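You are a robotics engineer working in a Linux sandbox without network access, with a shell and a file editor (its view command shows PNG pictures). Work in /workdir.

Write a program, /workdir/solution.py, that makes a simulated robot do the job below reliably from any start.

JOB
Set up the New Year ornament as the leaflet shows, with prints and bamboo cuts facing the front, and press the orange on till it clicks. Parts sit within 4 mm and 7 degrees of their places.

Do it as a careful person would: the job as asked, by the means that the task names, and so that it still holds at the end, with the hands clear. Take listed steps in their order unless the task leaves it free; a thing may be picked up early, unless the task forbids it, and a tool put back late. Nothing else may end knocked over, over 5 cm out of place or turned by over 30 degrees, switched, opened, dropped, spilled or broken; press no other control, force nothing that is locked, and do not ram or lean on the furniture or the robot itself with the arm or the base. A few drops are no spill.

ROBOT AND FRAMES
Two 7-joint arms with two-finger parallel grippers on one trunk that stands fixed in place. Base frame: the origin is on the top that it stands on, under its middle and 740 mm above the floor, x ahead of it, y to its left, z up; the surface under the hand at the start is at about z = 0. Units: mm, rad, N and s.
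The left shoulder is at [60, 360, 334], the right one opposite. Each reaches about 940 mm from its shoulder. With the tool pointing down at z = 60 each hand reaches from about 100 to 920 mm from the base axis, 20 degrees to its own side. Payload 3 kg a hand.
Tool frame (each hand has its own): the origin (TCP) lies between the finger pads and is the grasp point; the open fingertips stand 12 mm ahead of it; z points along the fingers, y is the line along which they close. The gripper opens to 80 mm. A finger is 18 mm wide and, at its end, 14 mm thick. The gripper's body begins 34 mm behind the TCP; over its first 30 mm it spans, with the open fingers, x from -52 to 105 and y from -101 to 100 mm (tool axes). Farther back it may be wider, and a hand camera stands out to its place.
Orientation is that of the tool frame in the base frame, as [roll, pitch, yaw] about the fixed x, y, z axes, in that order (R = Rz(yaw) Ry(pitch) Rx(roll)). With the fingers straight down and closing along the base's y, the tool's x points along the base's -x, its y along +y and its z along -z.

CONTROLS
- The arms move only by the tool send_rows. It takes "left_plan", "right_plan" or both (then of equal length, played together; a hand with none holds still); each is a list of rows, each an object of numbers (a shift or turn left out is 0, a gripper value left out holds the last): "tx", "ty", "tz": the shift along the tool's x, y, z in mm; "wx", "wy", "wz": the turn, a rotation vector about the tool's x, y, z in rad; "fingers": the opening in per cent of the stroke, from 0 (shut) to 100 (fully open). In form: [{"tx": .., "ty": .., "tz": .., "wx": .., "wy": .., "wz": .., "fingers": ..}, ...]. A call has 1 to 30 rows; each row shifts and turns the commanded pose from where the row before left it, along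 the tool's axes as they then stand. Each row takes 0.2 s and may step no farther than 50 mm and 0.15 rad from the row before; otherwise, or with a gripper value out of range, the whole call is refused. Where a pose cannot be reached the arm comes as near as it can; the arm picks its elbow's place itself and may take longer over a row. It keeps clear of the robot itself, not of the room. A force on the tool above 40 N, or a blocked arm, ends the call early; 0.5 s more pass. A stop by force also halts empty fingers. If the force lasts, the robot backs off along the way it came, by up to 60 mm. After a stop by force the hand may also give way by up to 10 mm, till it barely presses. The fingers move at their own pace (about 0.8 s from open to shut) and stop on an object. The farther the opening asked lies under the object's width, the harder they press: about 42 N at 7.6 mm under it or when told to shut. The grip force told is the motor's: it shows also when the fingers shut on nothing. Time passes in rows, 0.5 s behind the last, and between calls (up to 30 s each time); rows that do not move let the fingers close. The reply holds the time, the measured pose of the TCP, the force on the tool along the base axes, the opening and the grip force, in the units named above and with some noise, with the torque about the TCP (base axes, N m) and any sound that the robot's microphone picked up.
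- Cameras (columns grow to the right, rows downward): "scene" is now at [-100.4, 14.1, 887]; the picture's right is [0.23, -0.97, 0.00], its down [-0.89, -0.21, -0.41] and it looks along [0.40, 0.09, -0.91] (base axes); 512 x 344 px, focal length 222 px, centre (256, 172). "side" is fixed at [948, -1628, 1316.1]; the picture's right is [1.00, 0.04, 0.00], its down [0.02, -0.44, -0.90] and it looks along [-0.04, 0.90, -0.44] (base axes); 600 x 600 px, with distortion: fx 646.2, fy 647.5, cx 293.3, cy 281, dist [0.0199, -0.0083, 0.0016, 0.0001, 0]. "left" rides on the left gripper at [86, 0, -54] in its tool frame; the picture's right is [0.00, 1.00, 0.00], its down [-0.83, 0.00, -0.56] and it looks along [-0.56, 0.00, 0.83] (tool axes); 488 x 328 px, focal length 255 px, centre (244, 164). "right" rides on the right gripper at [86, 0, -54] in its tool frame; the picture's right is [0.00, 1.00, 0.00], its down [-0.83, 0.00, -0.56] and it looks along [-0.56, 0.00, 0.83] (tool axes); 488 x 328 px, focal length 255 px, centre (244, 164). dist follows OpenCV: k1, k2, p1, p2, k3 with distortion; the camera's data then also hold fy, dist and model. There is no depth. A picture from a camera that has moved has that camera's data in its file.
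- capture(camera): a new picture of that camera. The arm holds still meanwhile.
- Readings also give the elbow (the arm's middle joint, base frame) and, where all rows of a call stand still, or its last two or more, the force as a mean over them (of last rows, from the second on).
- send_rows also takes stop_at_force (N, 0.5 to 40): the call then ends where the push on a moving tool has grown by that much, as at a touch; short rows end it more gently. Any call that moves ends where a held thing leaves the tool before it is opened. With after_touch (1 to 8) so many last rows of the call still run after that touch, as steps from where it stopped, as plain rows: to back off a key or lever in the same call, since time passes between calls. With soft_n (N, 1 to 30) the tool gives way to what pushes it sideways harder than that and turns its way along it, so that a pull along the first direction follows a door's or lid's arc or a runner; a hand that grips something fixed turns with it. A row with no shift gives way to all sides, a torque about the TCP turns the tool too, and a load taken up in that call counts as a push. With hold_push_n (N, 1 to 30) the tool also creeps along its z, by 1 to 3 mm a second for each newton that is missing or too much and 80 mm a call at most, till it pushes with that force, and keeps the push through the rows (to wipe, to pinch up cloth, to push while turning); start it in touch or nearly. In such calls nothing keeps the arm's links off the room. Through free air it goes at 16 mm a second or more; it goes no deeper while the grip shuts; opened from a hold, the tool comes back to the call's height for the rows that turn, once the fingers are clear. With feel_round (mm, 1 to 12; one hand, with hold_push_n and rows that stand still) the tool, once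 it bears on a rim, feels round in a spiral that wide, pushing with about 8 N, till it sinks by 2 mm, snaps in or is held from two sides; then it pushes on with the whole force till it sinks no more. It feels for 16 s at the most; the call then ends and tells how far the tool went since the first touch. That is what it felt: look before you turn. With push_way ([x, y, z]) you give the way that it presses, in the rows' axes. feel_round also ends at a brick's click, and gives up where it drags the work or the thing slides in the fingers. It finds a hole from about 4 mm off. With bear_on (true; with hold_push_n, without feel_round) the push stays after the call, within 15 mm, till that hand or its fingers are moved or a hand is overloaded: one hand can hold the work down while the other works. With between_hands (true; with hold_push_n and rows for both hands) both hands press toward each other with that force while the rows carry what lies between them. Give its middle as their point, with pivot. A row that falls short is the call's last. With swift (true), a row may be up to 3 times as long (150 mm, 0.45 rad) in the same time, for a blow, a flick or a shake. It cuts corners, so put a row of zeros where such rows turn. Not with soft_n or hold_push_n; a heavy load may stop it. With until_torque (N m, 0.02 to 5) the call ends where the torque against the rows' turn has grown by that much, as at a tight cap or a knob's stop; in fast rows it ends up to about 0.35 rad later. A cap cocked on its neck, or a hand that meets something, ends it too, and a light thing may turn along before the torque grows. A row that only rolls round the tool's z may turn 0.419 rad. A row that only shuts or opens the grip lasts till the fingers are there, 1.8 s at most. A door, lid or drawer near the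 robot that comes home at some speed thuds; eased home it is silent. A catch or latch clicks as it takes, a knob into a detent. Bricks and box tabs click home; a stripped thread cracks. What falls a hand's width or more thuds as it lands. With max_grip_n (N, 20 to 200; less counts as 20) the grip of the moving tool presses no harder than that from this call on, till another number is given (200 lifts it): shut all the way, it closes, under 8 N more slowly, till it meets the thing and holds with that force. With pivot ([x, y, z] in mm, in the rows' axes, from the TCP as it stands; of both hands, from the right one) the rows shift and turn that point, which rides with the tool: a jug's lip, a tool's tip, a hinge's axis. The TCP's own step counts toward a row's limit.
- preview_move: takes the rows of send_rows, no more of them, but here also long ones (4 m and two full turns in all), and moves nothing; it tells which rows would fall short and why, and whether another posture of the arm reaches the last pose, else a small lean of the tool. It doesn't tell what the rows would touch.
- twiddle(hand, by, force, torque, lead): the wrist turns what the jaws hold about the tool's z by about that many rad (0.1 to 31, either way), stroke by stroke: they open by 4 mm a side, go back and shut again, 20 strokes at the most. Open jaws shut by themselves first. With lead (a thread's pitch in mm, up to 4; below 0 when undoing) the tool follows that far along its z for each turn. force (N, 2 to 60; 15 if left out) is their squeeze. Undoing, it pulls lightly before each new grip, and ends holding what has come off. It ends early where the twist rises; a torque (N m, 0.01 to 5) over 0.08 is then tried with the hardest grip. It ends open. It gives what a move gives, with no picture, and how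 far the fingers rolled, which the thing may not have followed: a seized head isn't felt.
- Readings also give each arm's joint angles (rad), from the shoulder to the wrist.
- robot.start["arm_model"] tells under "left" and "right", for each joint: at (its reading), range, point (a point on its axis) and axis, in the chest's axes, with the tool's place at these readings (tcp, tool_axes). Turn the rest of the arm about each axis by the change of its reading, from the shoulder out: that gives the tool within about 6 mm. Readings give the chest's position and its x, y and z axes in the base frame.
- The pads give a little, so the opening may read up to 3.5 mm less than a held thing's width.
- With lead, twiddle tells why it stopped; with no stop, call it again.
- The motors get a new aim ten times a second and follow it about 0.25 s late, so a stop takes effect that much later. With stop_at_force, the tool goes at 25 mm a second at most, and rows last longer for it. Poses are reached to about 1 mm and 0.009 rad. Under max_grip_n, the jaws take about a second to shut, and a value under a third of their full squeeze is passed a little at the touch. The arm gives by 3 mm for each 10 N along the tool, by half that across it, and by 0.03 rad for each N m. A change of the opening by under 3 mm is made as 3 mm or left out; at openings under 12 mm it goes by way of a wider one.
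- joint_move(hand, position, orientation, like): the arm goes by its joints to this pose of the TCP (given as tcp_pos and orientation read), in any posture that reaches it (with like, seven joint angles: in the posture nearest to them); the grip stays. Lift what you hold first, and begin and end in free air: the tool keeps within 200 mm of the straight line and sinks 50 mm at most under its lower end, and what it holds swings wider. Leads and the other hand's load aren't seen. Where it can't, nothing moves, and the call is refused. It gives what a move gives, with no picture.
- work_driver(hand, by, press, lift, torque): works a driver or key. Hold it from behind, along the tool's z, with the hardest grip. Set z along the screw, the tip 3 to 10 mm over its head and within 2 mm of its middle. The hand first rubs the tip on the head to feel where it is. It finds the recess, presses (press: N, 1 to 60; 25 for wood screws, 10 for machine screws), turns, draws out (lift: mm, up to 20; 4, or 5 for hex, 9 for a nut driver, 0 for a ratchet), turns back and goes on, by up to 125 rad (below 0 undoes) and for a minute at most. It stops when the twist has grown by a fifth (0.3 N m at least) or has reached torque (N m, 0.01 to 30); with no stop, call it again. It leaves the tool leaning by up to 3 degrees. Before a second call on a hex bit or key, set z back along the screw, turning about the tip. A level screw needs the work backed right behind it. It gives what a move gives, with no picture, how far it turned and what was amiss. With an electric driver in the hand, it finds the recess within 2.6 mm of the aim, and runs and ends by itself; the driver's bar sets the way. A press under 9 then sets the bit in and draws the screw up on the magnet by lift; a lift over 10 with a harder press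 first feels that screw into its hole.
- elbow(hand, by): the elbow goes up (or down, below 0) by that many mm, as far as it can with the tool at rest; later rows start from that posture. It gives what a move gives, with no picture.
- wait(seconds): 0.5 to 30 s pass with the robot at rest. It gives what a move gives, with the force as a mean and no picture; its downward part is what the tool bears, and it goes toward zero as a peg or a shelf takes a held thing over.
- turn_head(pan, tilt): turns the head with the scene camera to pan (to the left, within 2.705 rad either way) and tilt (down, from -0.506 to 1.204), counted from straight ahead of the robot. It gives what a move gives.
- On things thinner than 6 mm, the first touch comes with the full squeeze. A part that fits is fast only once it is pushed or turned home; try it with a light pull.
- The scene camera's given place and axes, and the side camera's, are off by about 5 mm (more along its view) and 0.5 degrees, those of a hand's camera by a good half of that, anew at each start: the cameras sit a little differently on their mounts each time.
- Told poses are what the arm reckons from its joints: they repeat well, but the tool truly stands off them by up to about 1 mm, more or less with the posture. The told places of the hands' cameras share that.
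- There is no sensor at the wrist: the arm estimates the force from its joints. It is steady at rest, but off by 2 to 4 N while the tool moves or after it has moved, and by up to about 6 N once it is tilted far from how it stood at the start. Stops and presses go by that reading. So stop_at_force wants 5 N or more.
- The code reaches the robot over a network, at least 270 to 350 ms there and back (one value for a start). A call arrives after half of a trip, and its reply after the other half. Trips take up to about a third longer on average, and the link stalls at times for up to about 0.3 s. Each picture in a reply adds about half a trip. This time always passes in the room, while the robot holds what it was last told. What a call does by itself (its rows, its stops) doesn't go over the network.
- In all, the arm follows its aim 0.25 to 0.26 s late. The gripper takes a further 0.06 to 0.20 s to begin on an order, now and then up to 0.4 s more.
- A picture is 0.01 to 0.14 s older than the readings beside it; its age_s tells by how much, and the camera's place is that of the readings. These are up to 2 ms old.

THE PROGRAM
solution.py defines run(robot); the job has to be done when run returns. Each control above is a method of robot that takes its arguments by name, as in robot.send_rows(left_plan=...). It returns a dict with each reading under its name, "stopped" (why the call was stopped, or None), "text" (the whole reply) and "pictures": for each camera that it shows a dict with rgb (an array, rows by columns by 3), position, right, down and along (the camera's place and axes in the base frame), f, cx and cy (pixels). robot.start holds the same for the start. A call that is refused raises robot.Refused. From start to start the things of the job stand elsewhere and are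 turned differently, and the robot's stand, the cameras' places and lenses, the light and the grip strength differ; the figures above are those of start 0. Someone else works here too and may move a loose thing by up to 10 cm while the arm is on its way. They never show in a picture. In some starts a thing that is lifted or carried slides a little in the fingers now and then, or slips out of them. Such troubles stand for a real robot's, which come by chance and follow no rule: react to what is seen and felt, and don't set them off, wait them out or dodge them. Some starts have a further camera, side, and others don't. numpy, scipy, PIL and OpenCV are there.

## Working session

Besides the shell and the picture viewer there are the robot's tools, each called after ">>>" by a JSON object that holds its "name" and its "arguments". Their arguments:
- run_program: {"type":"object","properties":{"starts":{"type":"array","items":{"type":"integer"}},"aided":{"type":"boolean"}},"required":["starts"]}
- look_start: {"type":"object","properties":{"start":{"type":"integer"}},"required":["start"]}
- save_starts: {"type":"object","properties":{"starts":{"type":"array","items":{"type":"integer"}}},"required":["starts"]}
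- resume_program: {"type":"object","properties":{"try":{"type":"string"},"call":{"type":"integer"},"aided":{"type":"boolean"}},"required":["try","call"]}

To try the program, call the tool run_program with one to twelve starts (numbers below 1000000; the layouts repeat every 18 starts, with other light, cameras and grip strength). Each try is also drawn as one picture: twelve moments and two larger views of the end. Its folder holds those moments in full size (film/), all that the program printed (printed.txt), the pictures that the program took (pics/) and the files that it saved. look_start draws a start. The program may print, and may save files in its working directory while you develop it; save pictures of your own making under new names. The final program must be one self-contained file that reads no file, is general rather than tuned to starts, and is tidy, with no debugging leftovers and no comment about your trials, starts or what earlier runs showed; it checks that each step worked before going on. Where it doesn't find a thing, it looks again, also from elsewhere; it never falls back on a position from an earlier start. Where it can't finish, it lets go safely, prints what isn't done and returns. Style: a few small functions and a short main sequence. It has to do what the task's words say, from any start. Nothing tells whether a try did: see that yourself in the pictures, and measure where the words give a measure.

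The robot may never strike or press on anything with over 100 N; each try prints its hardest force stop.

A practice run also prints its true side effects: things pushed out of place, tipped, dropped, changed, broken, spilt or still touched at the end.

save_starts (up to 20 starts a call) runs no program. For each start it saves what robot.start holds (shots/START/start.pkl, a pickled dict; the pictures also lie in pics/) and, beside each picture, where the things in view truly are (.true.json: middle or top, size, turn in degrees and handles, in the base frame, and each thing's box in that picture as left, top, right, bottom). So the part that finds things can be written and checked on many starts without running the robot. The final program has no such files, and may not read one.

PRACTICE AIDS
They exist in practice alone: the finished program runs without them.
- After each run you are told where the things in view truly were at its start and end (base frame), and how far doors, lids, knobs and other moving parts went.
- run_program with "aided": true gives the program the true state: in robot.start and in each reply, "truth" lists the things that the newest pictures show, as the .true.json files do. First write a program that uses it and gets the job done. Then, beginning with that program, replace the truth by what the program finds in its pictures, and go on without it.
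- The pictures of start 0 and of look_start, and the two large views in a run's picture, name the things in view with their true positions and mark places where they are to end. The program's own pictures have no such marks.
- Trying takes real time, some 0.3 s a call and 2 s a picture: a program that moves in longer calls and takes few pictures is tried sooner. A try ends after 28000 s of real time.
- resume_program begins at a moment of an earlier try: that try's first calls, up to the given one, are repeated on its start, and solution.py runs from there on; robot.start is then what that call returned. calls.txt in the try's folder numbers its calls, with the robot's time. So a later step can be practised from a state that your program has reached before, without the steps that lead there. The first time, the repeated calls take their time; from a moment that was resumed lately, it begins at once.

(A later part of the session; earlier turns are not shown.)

>>> {"name": "run_program", "arguments": {"starts": [200,201,202,203,204,205,206,207,208,209,210,211]}}

```text
start 200: the program ran to its end; ended at 1390 s after 764 calls; force stops 0; side effects: none; picture: runs/043_start200/film.png
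truly, at the start (base frame, mm): lacquer board middle [421.0, -51.0, 16.0], turned -84.0 degrees; offering stand foot middle [236.0, -64.0, 22.0], turned -5.0 degrees; offering tray middle [116.0, 150.0, 15.0], turned -7.0 degrees; large mochi middle [452.0, 185.0, 17.0], turned -74.0 degrees; small mochi middle [381.0, 338.0, 15.0], turned -171.0 degrees; straw tub middle [136.0, -43.0, 17.0], turned -42.0 degrees; bamboo bundle middle [252.0, -367.0, 50.0], turned -58.0 degrees; straw tub middle [346.0, -317.0, 17.0], turned -119.0 degrees; bamboo bundle middle [350.0, -401.0, 50.0], turned -155.0 degrees; sake barrel middle [215.0, -213.0, 18.0], turned 167.0 degrees; gold screen middle [506.0, -455.0, 71.0], turned -76.0 degrees; red fan middle [436.0, -421.0, 61.0], turned -76.0 degrees; greeting plaque middle [462.0, -528.0, 41.0], turned -76.0 degrees; toy orange middle [297.0, 148.0, 12.0], turned 141.0 degrees; leaflet middle [675.0, -51.0, 133.0], turned -103.0 degrees; ornament holder middle [477.0, -462.0, 14.0], turned -76.0 degrees
truly, at the end (base frame, mm): lacquer board middle [421.0, -51.0, 16.0], turned -84.0 degrees; offering stand foot middle [421.0, -51.0, 36.0], turned 5.0 degrees; offering tray middle [422.0, -52.0, 65.0], turned -85.0 degrees; large mochi middle [417.0, -52.0, 79.0], turned -135.0 degrees; small mochi middle [418.0, -52.0, 102.0], turned 74.0 degrees; straw tub middle [429.0, 51.0, 31.0], turned 93.0 degrees; bamboo bundle middle [449.0, -149.0, 69.0], turned -85.0 degrees; straw tub middle [449.0, -148.0, 31.0], turned 102.0 degrees; bamboo bundle middle [429.0, 51.0, 69.0], turned -86.0 degrees; sake barrel middle [379.0, -136.0, 32.0], turned -84.0 degrees; gold screen middle [490.0, -44.0, 77.0], turned -84.0 degrees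; red fan middle [459.0, -49.0, 115.0], turned -85.0 degrees; greeting plaque middle [362.0, 23.0, 47.0], turned -85.0 degrees; toy orange middle [418.0, -52.0, 121.0], turned 16.0 degrees
Trying another view, as the right arm has no clear way.
Trying again, as joint_move was refused: it found no way there; nothing moved.

start 201: the program ran to its end; ended at 1304 s after 726 calls; force stops 0; side effects: none; picture: runs/043_start201/film.png
truly, at the start (base frame, mm): lacquer board middle [419.0, 36.0, 16.0], turned 2.0 degrees; offering stand foot middle [341.0, 309.0, 22.0], turned 145.0 degrees; offering tray middle [328.0, 468.0, 15.0], turned -136.0 degrees; large mochi middle [307.0, 188.0, 17.0], turned 45.0 degrees; small mochi middle [110.0, 137.0, 15.0], turned 126.0 degrees; straw tub middle [237.0, -293.0, 17.0], turned 50.0 degrees; bamboo bundle middle [310.0, -105.0, 50.0], turned -63.0 degrees; straw tub middle [187.0, 113.0, 17.0], turned -147.0 degrees; bamboo bundle middle [282.0, -237.0, 50.0], turned -143.0 degrees; sake barrel middle [352.0, -226.0, 18.0], turned 109.0 degrees; gold screen middle [533.0, -197.0, 71.0], turned -73.0 degrees; red fan middle [461.0, -167.0, 61.0], turned -73.0 degrees; greeting plaque middle [493.0, -272.0, 41.0], turned -73.0 degrees; leaflet middle [701.0, 180.0, 133.0], turned -97.0 degrees; ornament holder middle [504.0, -206.0, 14.0], turned -73.0 degrees
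truly, at the end (base frame, mm): lacquer board middle [387.0, 47.0, 16.0], turned 2.0 degrees; offering stand foot middle [387.0, 48.0, 36.0], turned 92.0 degrees; offering tray middle [387.0, 47.0, 65.0], turned 2.0 degrees; large mochi middle [388.0, 42.0, 79.0], turned -82.0 degrees; small mochi middle [389.0, 42.0, 102.0], turned 54.0 degrees; straw tub middle [486.0, 69.0, 31.0], turned 8.0 degrees; bamboo bundle middle [287.0, 60.0, 69.0], turned -33.0 degrees; straw tub middle [287.0, 61.0, 31.0], turned 77.0 degrees; bamboo bundle middle [486.0, 68.0, 69.0], turned 1.0 degrees; sake barrel middle [468.0, 0.0, 32.0], turned 1.0 degrees; gold screen middle [383.0, 121.0, 77.0], turned 2.0 degrees; red fan middle [386.0, 85.0, 115.0], turned 2.0 degrees; greeting plaque middle [308.0, -7.0, 47.0], turned 2.0 degrees; toy orange middle [389.0, 42.0, 121.0], turned 105.0 degrees
Trying again, as the left hand was stopped in row 4 (left hand): the held thing left the tool; the commanded pose is now the measured one.

start 202: the program ran to its end; ended at 1176 s after 582 calls; force stops 0; side effects: none; picture: runs/043_start202/film.png
truly, at the start (base frame, mm): lacquer board middle [353.0, 9.0, 16.0], turned -87.0 degrees; offering stand foot middle [506.0, 79.0, 22.0], turned -170.0 degrees; offering tray middle [195.0, 221.0, 15.0], turned 91.0 degrees; large mochi middle [372.0, 398.0, 17.0], turned 150.0 degrees; small mochi middle [192.0, 66.0, 15.0], turned -141.0 degrees; straw tub middle [164.0, -22.0, 17.0], turned -158.0 degrees; bamboo bundle middle [330.0, -241.0, 50.0], turned -43.0 degrees; straw tub middle [233.0, -364.0, 17.0], turned 155.0 degrees; bamboo bundle middle [446.0, -254.0, 50.0], turned -94.0 degrees; sake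 barrel middle [392.0, -361.0, 18.0], turned -64.0 degrees; gold screen middle [579.0, -315.0, 71.0], turned -78.0 degrees; red fan middle [510.0, -279.0, 61.0], turned -78.0 degrees; greeting plaque middle [533.0, -387.0, 41.0], turned -78.0 degrees; toy orange middle [445.0, 335.0, 12.0], turned -91.0 degrees; leaflet middle [671.0, 174.0, 133.0], turned -87.0 degrees; ornament holder middle [550.0, -322.0, 14.0], turned -78.0 degrees
truly, at the end (base frame, mm): lacquer board middle [353.0, 9.0, 16.0], turned -87.0 degrees; offering stand foot middle [352.0, 9.0, 36.0], turned -87.0 degrees; offering tray middle [353.0, 9.0, 65.0], turned -87.0 degrees; large mochi middle [348.0, 9.0, 79.0], turned 66.0 degrees; small mochi middle [349.0, 9.0, 102.0], turned -8.0 degrees; straw tub middle [164.0, -22.0, 17.0], turned -158.0 degrees; bamboo bundle middle [330.0, -241.0, 50.0], turned -43.0 degrees; straw tub middle [233.0, -364.0, 17.0], turned 155.0 degrees; bamboo bundle middle [446.0, -254.0, 50.0], turned -94.0 degrees; sake barrel middle [392.0, -361.0, 18.0], turned -64.0 degrees; gold screen middle [426.0, 12.0, 77.0], turned -87.0 degrees; red fan middle [391.0, 12.0, 115.0], turned -87.0 degrees; greeting plaque middle [533.0, -387.0, 41.0], turned -78.0 degrees; toy orange middle [689.0, 402.0, 15.0], turned 111.0 degrees
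Trying again, as the orange is not where it was.
Trying again, as no hand has room for the orange.
Trying again, as no hand has room for the orange.
Trying again, as no hand has room for the orange.
Trying again, as no hand has room for the orange.
Trying again, as no hand has room for the orange.
Trying again, as no hand has room for the orange.
Trying again, as no hand has room for the orange.
Trying again, as no hand has room for the orange.
Trying again, as no hand has room for the orange.
Trying again, as no hand has room for the orange.
Trying again, as no hand has room for the orange.
Trying again, as no hand has room for the orange.
Not done, as no hand has room for the orange: orange, tub, tub, bamboo, bamboo, barrel, plaque

start 203: the program ran to its end; ended at 1471 s after 779 calls; force stops 0; side effects: none; picture: runs/043_start203/film.png
truly, at the start (base frame, mm): lacquer board middle [324.0, -8.0, 16.0], turned -176.0 degrees; offering stand foot middle [169.0, 168.0, 22.0], turned 64.0 degrees; offering tray middle [471.0, 459.0, 15.0], turned -174.0 degrees; large mochi middle [260.0, 241.0, 17.0], turned -11.0 degrees; small mochi middle [330.0, 474.0, 15.0], turned 23.0 degrees; straw tub middle [255.0, -370.0, 17.0], turned 30.0 degrees; bamboo bundle middle [299.0, -151.0, 50.0], turned -63.0 degrees; straw tub middle [258.0, -210.0, 17.0], turned 136.0 degrees; bamboo bundle middle [312.0, -245.0, 50.0], turned -164.0 degrees; sake barrel middle [75.0, -72.0, 18.0], turned -105.0 degrees; gold screen middle [479.0, -311.0, 71.0], turned -101.0 degrees; red fan middle [429.0, -251.0, 61.0], turned -101.0 degrees; greeting plaque middle [409.0, -359.0, 41.0], turned -101.0 degrees; toy orange middle [360.0, 172.0, 12.0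], turned -106.0 degrees; leaflet middle [627.0, 109.0, 133.0], turned -93.0 degrees; ornament holder middle [450.0, -306.0, 14.0], turned -101.0 degrees
truly, at the end (base frame, mm): lacquer board middle [324.0, -8.0, 16.0], turned -176.0 degrees; offering stand foot middle [324.0, -8.0, 36.0], turned 94.0 degrees; offering tray middle [324.0, -8.0, 65.0], turned -175.0 degrees; large mochi middle [324.0, -3.0, 79.0], turned -39.0 degrees; small mochi middle [325.0, -2.0, 102.0], turned -150.0 degrees; straw tub middle [426.0, -18.0, 31.0], turned 35.0 degrees; bamboo bundle middle [225.0, -33.0, 69.0], turned -175.0 degrees; straw tub middle [226.0, -33.0, 31.0], turned 114.0 degrees; bamboo bundle middle [426.0, -18.0, 69.0], turned -175.0 degrees; sake barrel middle [241.0, 36.0, 32.0], turned -176.0 degrees; gold screen middle [330.0, -78.0, 77.0], turned -176.0 degrees; red fan middle [327.0, -46.0, 115.0], turned -175.0 degrees; greeting plaque middle [401.0, 49.0, 47.0], turned -176.0 degrees; toy orange middle [325.0, -2.0, 121.0], turned 12.0 degrees
Trying again, as the orange is not where it was.

start 204: the program ran to its end; ended at 1350 s after 736 calls; force stops 0; side effects: none; picture: runs/043_start204/film.png
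truly, at the start (base frame, mm): lacquer board middle [377.0, 174.0, 16.0], turned -86.0 degrees; offering stand foot middle [506.0, 522.0, 22.0], turned -122.0 degrees; offering tray middle [331.0, 576.0, 15.0], turned 15.0 degrees; large mochi middle [532.0, 59.0, 17.0], turned -12.0 degrees; straw tub middle [150.0, 169.0, 17.0], turned 74.0 degrees; bamboo bundle middle [279.0, -7.0, 50.0], turned -77.0 degrees; straw tub middle [214.0, 248.0, 17.0], turned 172.0 degrees; bamboo bundle middle [274.0, -56.0, 50.0], turned -151.0 degrees; sake barrel middle [539.0, -136.0, 18.0], turned 100.0 degrees; gold screen middle [469.0, -139.0, 71.0], turned -92.0 degrees; red fan middle [411.0, -86.0, 61.0], turned -92.0 degrees; greeting plaque middle [406.0, -196.0, 41.0], turned -92.0 degrees; toy orange middle [517.0, 339.0, 12.0], turned 47.0 degrees; leaflet middle [711.0, 379.0, 133.0], turned -92.0 degrees; ornament holder middle [439.0, -138.0, 14.0], turned -92.0 degrees
truly, at the end (base frame, mm): lacquer board middle [377.0, 174.0, 16.0], turned -86.0 degrees; offering stand foot middle [378.0, 174.0, 36.0], turned -176.0 degrees; offering tray middle [377.0, 174.0, 65.0], turned -86.0 degrees; large mochi middle [372.0, 173.0, 79.0], turned 82.0 degrees; small mochi middle [372.0, 174.0, 102.0], turned -4.0 degrees; straw tub middle [402.0, 76.0, 31.0], turned -25.0 degrees; bamboo bundle middle [389.0, 274.0, 69.0], turned -88.0 degrees; straw tub middle [389.0, 274.0, 31.0], turned 15.0 degrees; bamboo bundle middle [402.0, 75.0, 69.0], turned -87.0 degrees; sake barrel middle [333.0, 91.0, 32.0], turned -85.0 degrees; gold screen middle [447.0, 179.0, 77.0], turned -86.0 degrees; red fan middle [415.0, 176.0, 115.0], turned -86.0 degrees; greeting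 plaque middle [321.0, 250.0, 47.0], turned -86.0 degrees; toy orange middle [372.0, 174.0, 121.0], turned 55.0 degrees
Trying another view, as joint_move was refused: it found no way there; nothing moved.
Trying another view, as the right arm has no clear way.

start 205: the program ran to its end; ended at 1913 s after 985 calls; force stops 0; side effects: none; picture: runs/043_start205/film.png
truly, at the start (base frame, mm): lacquer board middle [166.0, 121.0, 16.0], turned -85.0 degrees; offering stand foot middle [466.0, 154.0, 22.0], turned -58.0 degrees; offering tray middle [214.0, 490.0, 15.0], turned 96.0 degrees; large mochi middle [446.0, 266.0, 17.0], turned -87.0 degrees; small mochi middle [335.0, 302.0, 15.0], turned 165.0 degrees; straw tub middle [62.0, -177.0, 17.0], turned 149.0 degrees; bamboo bundle middle [231.0, -65.0, 50.0], turned -49.0 degrees; straw tub middle [151.0, -222.0, 17.0], turned 111.0 degrees; bamboo bundle middle [251.0, -254.0, 50.0], turned -151.0 degrees; sake barrel middle [316.0, -51.0, 18.0], turned -114.0 degrees; gold screen middle [456.0, -226.0, 71.0], turned -73.0 degrees; red fan middle [384.0, -196.0, 61.0], turned -73.0 degrees; greeting plaque middle [417.0, -301.0, 41.0], turned -73.0 degrees; toy orange middle [293.0, 385.0, 12.0], turned -166.0 degrees; leaflet middle [653.0, 215.0, 133.0], turned -94.0 degrees; ornament holder middle [428.0, -235.0, 14.0], turned -73.0 degrees
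truly, at the end (base frame, mm): lacquer board middle [246.0, 80.0, 16.0], turned -96.0 degrees; offering stand foot middle [246.0, 81.0, 36.0], turned -96.0 degrees; offering tray middle [247.0, 81.0, 65.0], turned -97.0 degrees; large mochi middle [242.0, 82.0, 79.0], turned -92.0 degrees; small mochi middle [243.0, 81.0, 102.0], turned -34.0 degrees; straw tub middle [275.0, 178.0, 31.0], turned 144.0 degrees; bamboo bundle middle [275.0, 178.0, 69.0], turned -97.0 degrees; straw tub middle [252.0, -21.0, 31.0], turned -41.0 degrees; bamboo bundle middle [252.0, -22.0, 69.0], turned -98.0 degrees; sake barrel middle [188.0, 6.0, 32.0], turned -95.0 degrees; gold screen middle [319.0, 71.0, 77.0], turned -96.0 degrees; red fan middle [285.0, 77.0, 115.0], turned -97.0 degrees; greeting plaque middle [204.0, 166.0, 47.0], turned -96.0 degrees; toy orange middle [243.0, 81.0, 121.0], turned 76.0 degrees
Trying again, as the small mochi is not where it was.
Trying another view, as joint_move was refused: it found no way there; nothing moved.
Trying again, as joint_move was refused: it found no way there; nothing moved.

start 206: the program ran to its end; ended at 1364 s after 727 calls; force stops 0; side effects: none; picture: runs/043_start206/film.png
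truly, at the start (base frame, mm): lacquer board middle [306.0, 51.0, 16.0], turned -175.0 degrees; offering stand foot middle [247.0, 282.0, 22.0], turned -77.0 degrees; offering tray middle [233.0, 450.0, 15.0], turned 72.0 degrees; large mochi middle [419.0, 381.0, 17.0], turned -88.0 degrees; bamboo bundle middle [286.0, -131.0, 50.0], turned -37.0 degrees; straw tub middle [192.0, -111.0, 17.0], turned -106.0 degrees; bamboo bundle middle [337.0, -188.0, 50.0], turned -141.0 degrees; gold screen middle [545.0, -225.0, 71.0], turned -113.0 degrees; red fan middle [510.0, -155.0, 61.0], turned -113.0 degrees; leaflet middle [687.0, 192.0, 133.0], turned -96.0 degrees; ornament holder middle [518.0, -213.0, 14.0], turned -113.0 degrees
truly, at the end (base frame, mm): lacquer board middle [306.0, 51.0, 16.0], turned -175.0 degrees; offering stand foot middle [305.0, 51.0, 36.0], turned 5.0 degrees; offering tray middle [305.0, 50.0, 65.0], turned -176.0 degrees; large mochi middle [305.0, 55.0, 79.0], turned 105.0 degrees; small mochi middle [305.0, 54.0, 102.0], turned -101.0 degrees; straw tub middle [407.0, 42.0, 31.0], turned -61.0 degrees; bamboo bundle middle [209.0, 24.0, 69.0], turned -174.0 degrees; bamboo bundle middle [407.0, 42.0, 69.0], turned -176.0 degrees; sake barrel middle [222.0, 93.0, 32.0], turned -174.0 degrees; gold screen middle [313.0, -19.0, 77.0], turned -175.0 degrees; greeting plaque middle [381.0, 110.0, 47.0], turned -175.0 degrees; toy orange middle [305.0, 54.0, 121.0], turned -150.0 degrees

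start 207: the program ran to its end; ended at 1347 s after 710 calls; force stops 0; side effects: none; picture: runs/043_start207/film.png
truly, at the start (base frame, mm): lacquer board middle [372.0, 83.0, 16.0], turned -95.0 degrees; offering stand foot middle [408.0, 307.0, 22.0], turned 36.0 degrees; offering tray middle [294.0, 426.0, 15.0], turned -108.0 degrees; large mochi middle [176.0, 218.0, 17.0], turned 171.0 degrees; small mochi middle [520.0, 82.0, 15.0], turned -13.0 degrees; straw tub middle [543.0, -4.0, 17.0], turned 116.0 degrees; bamboo bundle middle [405.0, -104.0, 50.0], turned -94.0 degrees; straw tub middle [157.0, 40.0, 17.0], turned 147.0 degrees; bamboo bundle middle [399.0, -237.0, 50.0], turned -141.0 degrees; sake barrel middle [353.0, -120.0, 18.0], turned -119.0 degrees; gold screen middle [586.0, -219.0, 71.0], turned -79.0 degrees; red fan middle [517.0, -181.0, 61.0], turned -79.0 degrees; greeting plaque middle [538.0, -289.0, 41.0], turned -79.0 degrees; toy orange middle [538.0, 243.0, 12.0], turned 75.0 degrees; leaflet middle [688.0, 298.0, 133.0], turned -90.0 degrees; ornament holder middle [556.0, -225.0, 14.0], turned -79.0 degrees
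truly, at the end (base frame, mm): lacquer board middle [372.0, 83.0, 16.0], turned -95.0 degrees; offering stand foot middle [372.0, 83.0, 36.0], turned 84.0 degrees; offering tray middle [372.0, 83.0, 65.0], turned -96.0 degrees; large mochi middle [367.0, 85.0, 79.0], turned 93.0 degrees; small mochi middle [367.0, 85.0, 102.0], turned -150.0 degrees; straw tub middle [400.0, 181.0, 31.0], turned -172.0 degrees; bamboo bundle middle [381.0, -19.0, 69.0], turned -97.0 degrees; straw tub middle [381.0, -19.0, 31.0], turned 69.0 degrees; bamboo bundle middle [401.0, 181.0, 69.0], turned -95.0 degrees; sake barrel middle [314.0, 8.0, 32.0], turned -96.0 degrees; gold screen middle [442.0, 75.0, 77.0], turned -95.0 degrees; red fan middle [412.0, 79.0, 115.0], turned -96.0 degrees; greeting plaque middle [328.0, 167.0, 47.0], turned -95.0 degrees; toy orange middle [367.0, 85.0, 121.0], turned 65.0 degrees

start 208: the program ran to its end; ended at 1303 s after 722 calls; force stops 0; side effects: none; picture: runs/043_start208/film.png
truly, at the start (base frame, mm): lacquer board middle [358.0, 68.0, 16.0], turned -19.0 degrees; offering stand foot middle [353.0, 278.0, 22.0], turned 171.0 degrees; offering tray middle [191.0, 521.0, 15.0], turned 166.0 degrees; large mochi middle [256.0, 257.0, 17.0], turned 129.0 degrees; small mochi middle [515.0, 283.0, 15.0], turned 34.0 degrees; straw tub middle [115.0, -174.0, 17.0], turned -88.0 degrees; bamboo bundle middle [329.0, -115.0, 50.0], turned -100.0 degrees; straw tub middle [201.0, -214.0, 17.0], turned 130.0 degrees; bamboo bundle middle [307.0, -180.0, 50.0], turned -163.0 degrees; sake barrel middle [575.0, -216.0, 18.0], turned 107.0 degrees; gold screen middle [482.0, -252.0, 71.0], turned -86.0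 degrees; red fan middle [419.0, -206.0, 61.0], turned -86.0 degrees; greeting plaque middle [426.0, -316.0, 41.0], turned -86.0 degrees; toy orange middle [442.0, 400.0, 12.0], turned -79.0 degrees; leaflet middle [683.0, 308.0, 133.0], turned -90.0 degrees; ornament holder middle [452.0, -254.0, 14.0], turned -86.0 degrees
truly, at the end (base frame, mm): lacquer board middle [358.0, 68.0, 16.0], turned -19.0 degrees; offering stand foot middle [358.0, 68.0, 36.0], turned 161.0 degrees; offering tray middle [359.0, 68.0, 65.0], turned -19.0 degrees; large mochi middle [358.0, 64.0, 79.0], turned 96.0 degrees; small mochi middle [357.0, 64.0, 102.0], turned 133.0 degrees; straw tub middle [269.0, 118.0, 31.0], turned -12.0 degrees; bamboo bundle middle [269.0, 119.0, 69.0], turned -19.0 degrees; straw tub middle [458.0, 52.0, 31.0], turned 100.0 degrees; bamboo bundle middle [458.0, 51.0, 69.0], turned -20.0 degrees; sake barrel middle [416.0, -5.0, 32.0], turned -19.0 degrees; gold screen middle [380.0, 135.0, 77.0], turned -19.0 degrees; red fan middle [372.0, 104.0, 115.0], turned -19.0 degrees; greeting plaque middle [265.0, 46.0, 47.0], turned -19.0 degrees; toy orange middle [357.0, 64.0, 121.0], turned 172.0 degrees

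start 209: the program ran to its end; ended at 1432 s after 820 calls; force stops 0; side effects: none; picture: runs/043_start209/film.png
truly, at the start (base frame, mm): lacquer board middle [240.0, 138.0, 16.0], turned -171.0 degrees; offering stand foot middle [291.0, 340.0, 22.0], turned -172.0 degrees; offering tray middle [187.0, 552.0, 15.0], turned 25.0 degrees; large mochi middle [497.0, 379.0, 17.0], turned -125.0 degrees; small mochi middle [433.0, 204.0, 15.0], turned -1.0 degrees; straw tub middle [550.0, 90.0, 17.0], turned 2.0 degrees; bamboo bundle middle [286.0, -44.0, 50.0], turned -66.0 degrees; straw tub middle [133.0, -98.0, 17.0], turned 148.0 degrees; bamboo bundle middle [296.0, -136.0, 50.0], turned -94.0 degrees; sake barrel middle [195.0, -217.0, 18.0], turned -161.0 degrees; gold screen middle [467.0, -165.0, 71.0], turned -90.0 degrees; red fan middle [407.0, -115.0, 61.0], turned -90.0 degrees; greeting plaque middle [408.0, -225.0, 41.0], turned -90.0 degrees; toy orange middle [411.0, 439.0, 12.0], turned -159.0 degrees; leaflet middle [683.0, 275.0, 133.0], turned -91.0 degrees; ornament holder middle [437.0, -165.0, 14.0], turned -90.0 degrees
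truly, at the end (base frame, mm): lacquer board middle [265.0, 138.0, 16.0], turned -146.0 degrees; offering stand foot middle [265.0, 138.0, 36.0], turned -56.0 degrees; offering tray middle [265.0, 137.0, 65.0], turned -146.0 degrees; large mochi middle [263.0, 141.0, 79.0], turned 99.0 degrees; small mochi middle [263.0, 142.0, 102.0], turned 69.0 degrees; straw tub middle [358.0, 179.0, 31.0], turned -132.0 degrees; bamboo bundle middle [192.0, 68.0, 69.0], turned -146.0 degrees; straw tub middle [192.0, 68.0, 31.0], turned 50.0 degrees; bamboo bundle middle [358.0, 178.0, 69.0], turned -146.0 degrees; sake barrel middle [170.0, 136.0, 32.0], turned -146.0 degrees; gold screen middle [304.0, 81.0, 77.0], turned -146.0 degrees; red fan middle [286.0, 105.0, 115.0], turned -146.0 degrees; greeting plaque middle [303.0, 226.0, 47.0], turned -146.0 degrees; toy orange middle [263.0, 142.0, 121.0], turned 48.0 degrees
Trying another view, as the left arm has no clear way.
Trying another view, as the left arm has no clear way.

start 210: the program ran to its end; ended at 1612 s after 867 calls; force stops 0; side effects: none; picture: runs/043_start210/film.png
truly, at the start (base frame, mm): lacquer board middle [255.0, -71.0, 16.0], turned -6.0 degrees; offering stand foot middle [312.0, 96.0, 22.0], turned -29.0 degrees; offering tray middle [471.0, 392.0, 15.0], turned -35.0 degrees; large mochi middle [219.0, 293.0, 17.0], turned -119.0 degrees; small mochi middle [214.0, 101.0, 15.0], turned -134.0 degrees; straw tub middle [548.0, -237.0, 17.0], turned 55.0 degrees; bamboo bundle middle [379.0, -247.0, 50.0], turned -99.0 degrees; straw tub middle [159.0, -235.0, 17.0], turned -160.0 degrees; bamboo bundle middle [311.0, -265.0, 50.0], turned -137.0 degrees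; sake barrel middle [562.0, -299.0, 18.0], turned -38.0 degrees; gold screen middle [490.0, -320.0, 71.0], turned -90.0 degrees; red fan middle [430.0, -270.0, 61.0], turned -90.0 degrees; greeting plaque middle [430.0, -380.0, 41.0], turned -90.0 degrees; toy orange middle [399.0, 228.0, 12.0], turned 144.0 degrees; leaflet middle [586.0, 79.0, 133.0], turned -102.0 degrees; ornament holder middle [460.0, -320.0, 14.0], turned -90.0 degrees
truly, at the end (base frame, mm): lacquer board middle [292.0, -50.0, 16.0], turned -18.0 degrees; offering stand foot middle [292.0, -49.0, 36.0], turned -18.0 degrees; offering tray middle [292.0, -49.0, 65.0], turned -18.0 degrees; large mochi middle [291.0, -53.0, 79.0], turned 179.0 degrees; small mochi middle [291.0, -53.0, 102.0], turned 34.0 degrees; straw tub middle [203.0, -2.0, 31.0], turned 12.0 degrees; bamboo bundle middle [203.0, -3.0, 69.0], turned -18.0 degrees; straw tub middle [393.0, -63.0, 31.0], turned 68.0 degrees; bamboo bundle middle [393.0, -63.0, 69.0], turned -17.0 degrees; sake barrel middle [353.0, -121.0, 32.0], turned -18.0 degrees; gold screen middle [314.0, 16.0, 77.0], turned -18.0 degrees; red fan middle [304.0, -13.0, 115.0], turned -18.0 degrees; greeting plaque middle [200.0, -75.0, 47.0], turned -18.0 degrees; toy orange middle [291.0, -53.0, 121.0], turned 115.0 degrees
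Trying again, as the barrel is not where it was.
Trying again, as joint_move was refused: it found no way there; nothing moved.

start 211: the program ran to its end; ended at 1292 s after 720 calls; force stops 0; side effects: none; picture: runs/043_start211/film.png
truly, at the start (base frame, mm): lacquer board middle [349.0, 154.0, 16.0], turned -88.0 degrees; offering stand foot middle [480.0, 382.0, 22.0], turned -123.0 degrees; offering tray middle [346.0, 543.0, 15.0], turned -61.0 degrees; large mochi middle [528.0, 262.0, 17.0], turned -5.0 degrees; small mochi middle [486.0, 90.0, 15.0], turned -59.0 degrees; straw tub middle [182.0, 177.0, 17.0], turned -46.0 degrees; bamboo bundle middle [254.0, -123.0, 50.0], turned -95.0 degrees; straw tub middle [198.0, 88.0, 17.0], turned -59.0 degrees; bamboo bundle middle [300.0, -118.0, 50.0], turned -160.0 degrees; sake barrel middle [599.0, -148.0, 18.0], turned 61.0 degrees; gold screen middle [472.0, -177.0, 71.0], turned -92.0 degrees; red fan middle [415.0, -124.0, 61.0], turned -92.0 degrees; greeting plaque middle [410.0, -234.0, 41.0], turned -92.0 degrees; toy orange middle [379.0, 437.0, 12.0], turned 154.0 degrees; leaflet middle [697.0, 305.0, 133.0], turned -92.0 degrees; ornament holder middle [442.0, -175.0, 14.0], turned -92.0 degrees
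truly, at the end (base frame, mm): lacquer board middle [349.0, 154.0, 16.0], turned -88.0 degrees; offering stand foot middle [349.0, 154.0, 36.0], turned 2.0 degrees; offering tray middle [349.0, 155.0, 65.0], turned -87.0 degrees; large mochi middle [344.0, 155.0, 79.0], turned 42.0 degrees; small mochi middle [344.0, 156.0, 102.0], turned -165.0 degrees; straw tub middle [369.0, 55.0, 31.0], turned -127.0 degrees; bamboo bundle middle [369.0, 55.0, 69.0], turned -89.0 degrees; straw tub middle [364.0, 255.0, 31.0], turned -7.0 degrees; bamboo bundle middle [364.0, 255.0, 69.0], turned -90.0 degrees; sake barrel middle [301.0, 73.0, 32.0], turned -87.0 degrees; gold screen middle [419.0, 156.0, 77.0], turned -88.0 degrees; red fan middle [387.0, 156.0, 115.0], turned -87.0 degrees; greeting plaque middle [294.0, 233.0, 47.0], turned -88.0 degrees; toy orange middle [344.0, 156.0, 121.0], turned 60.0 degrees
```

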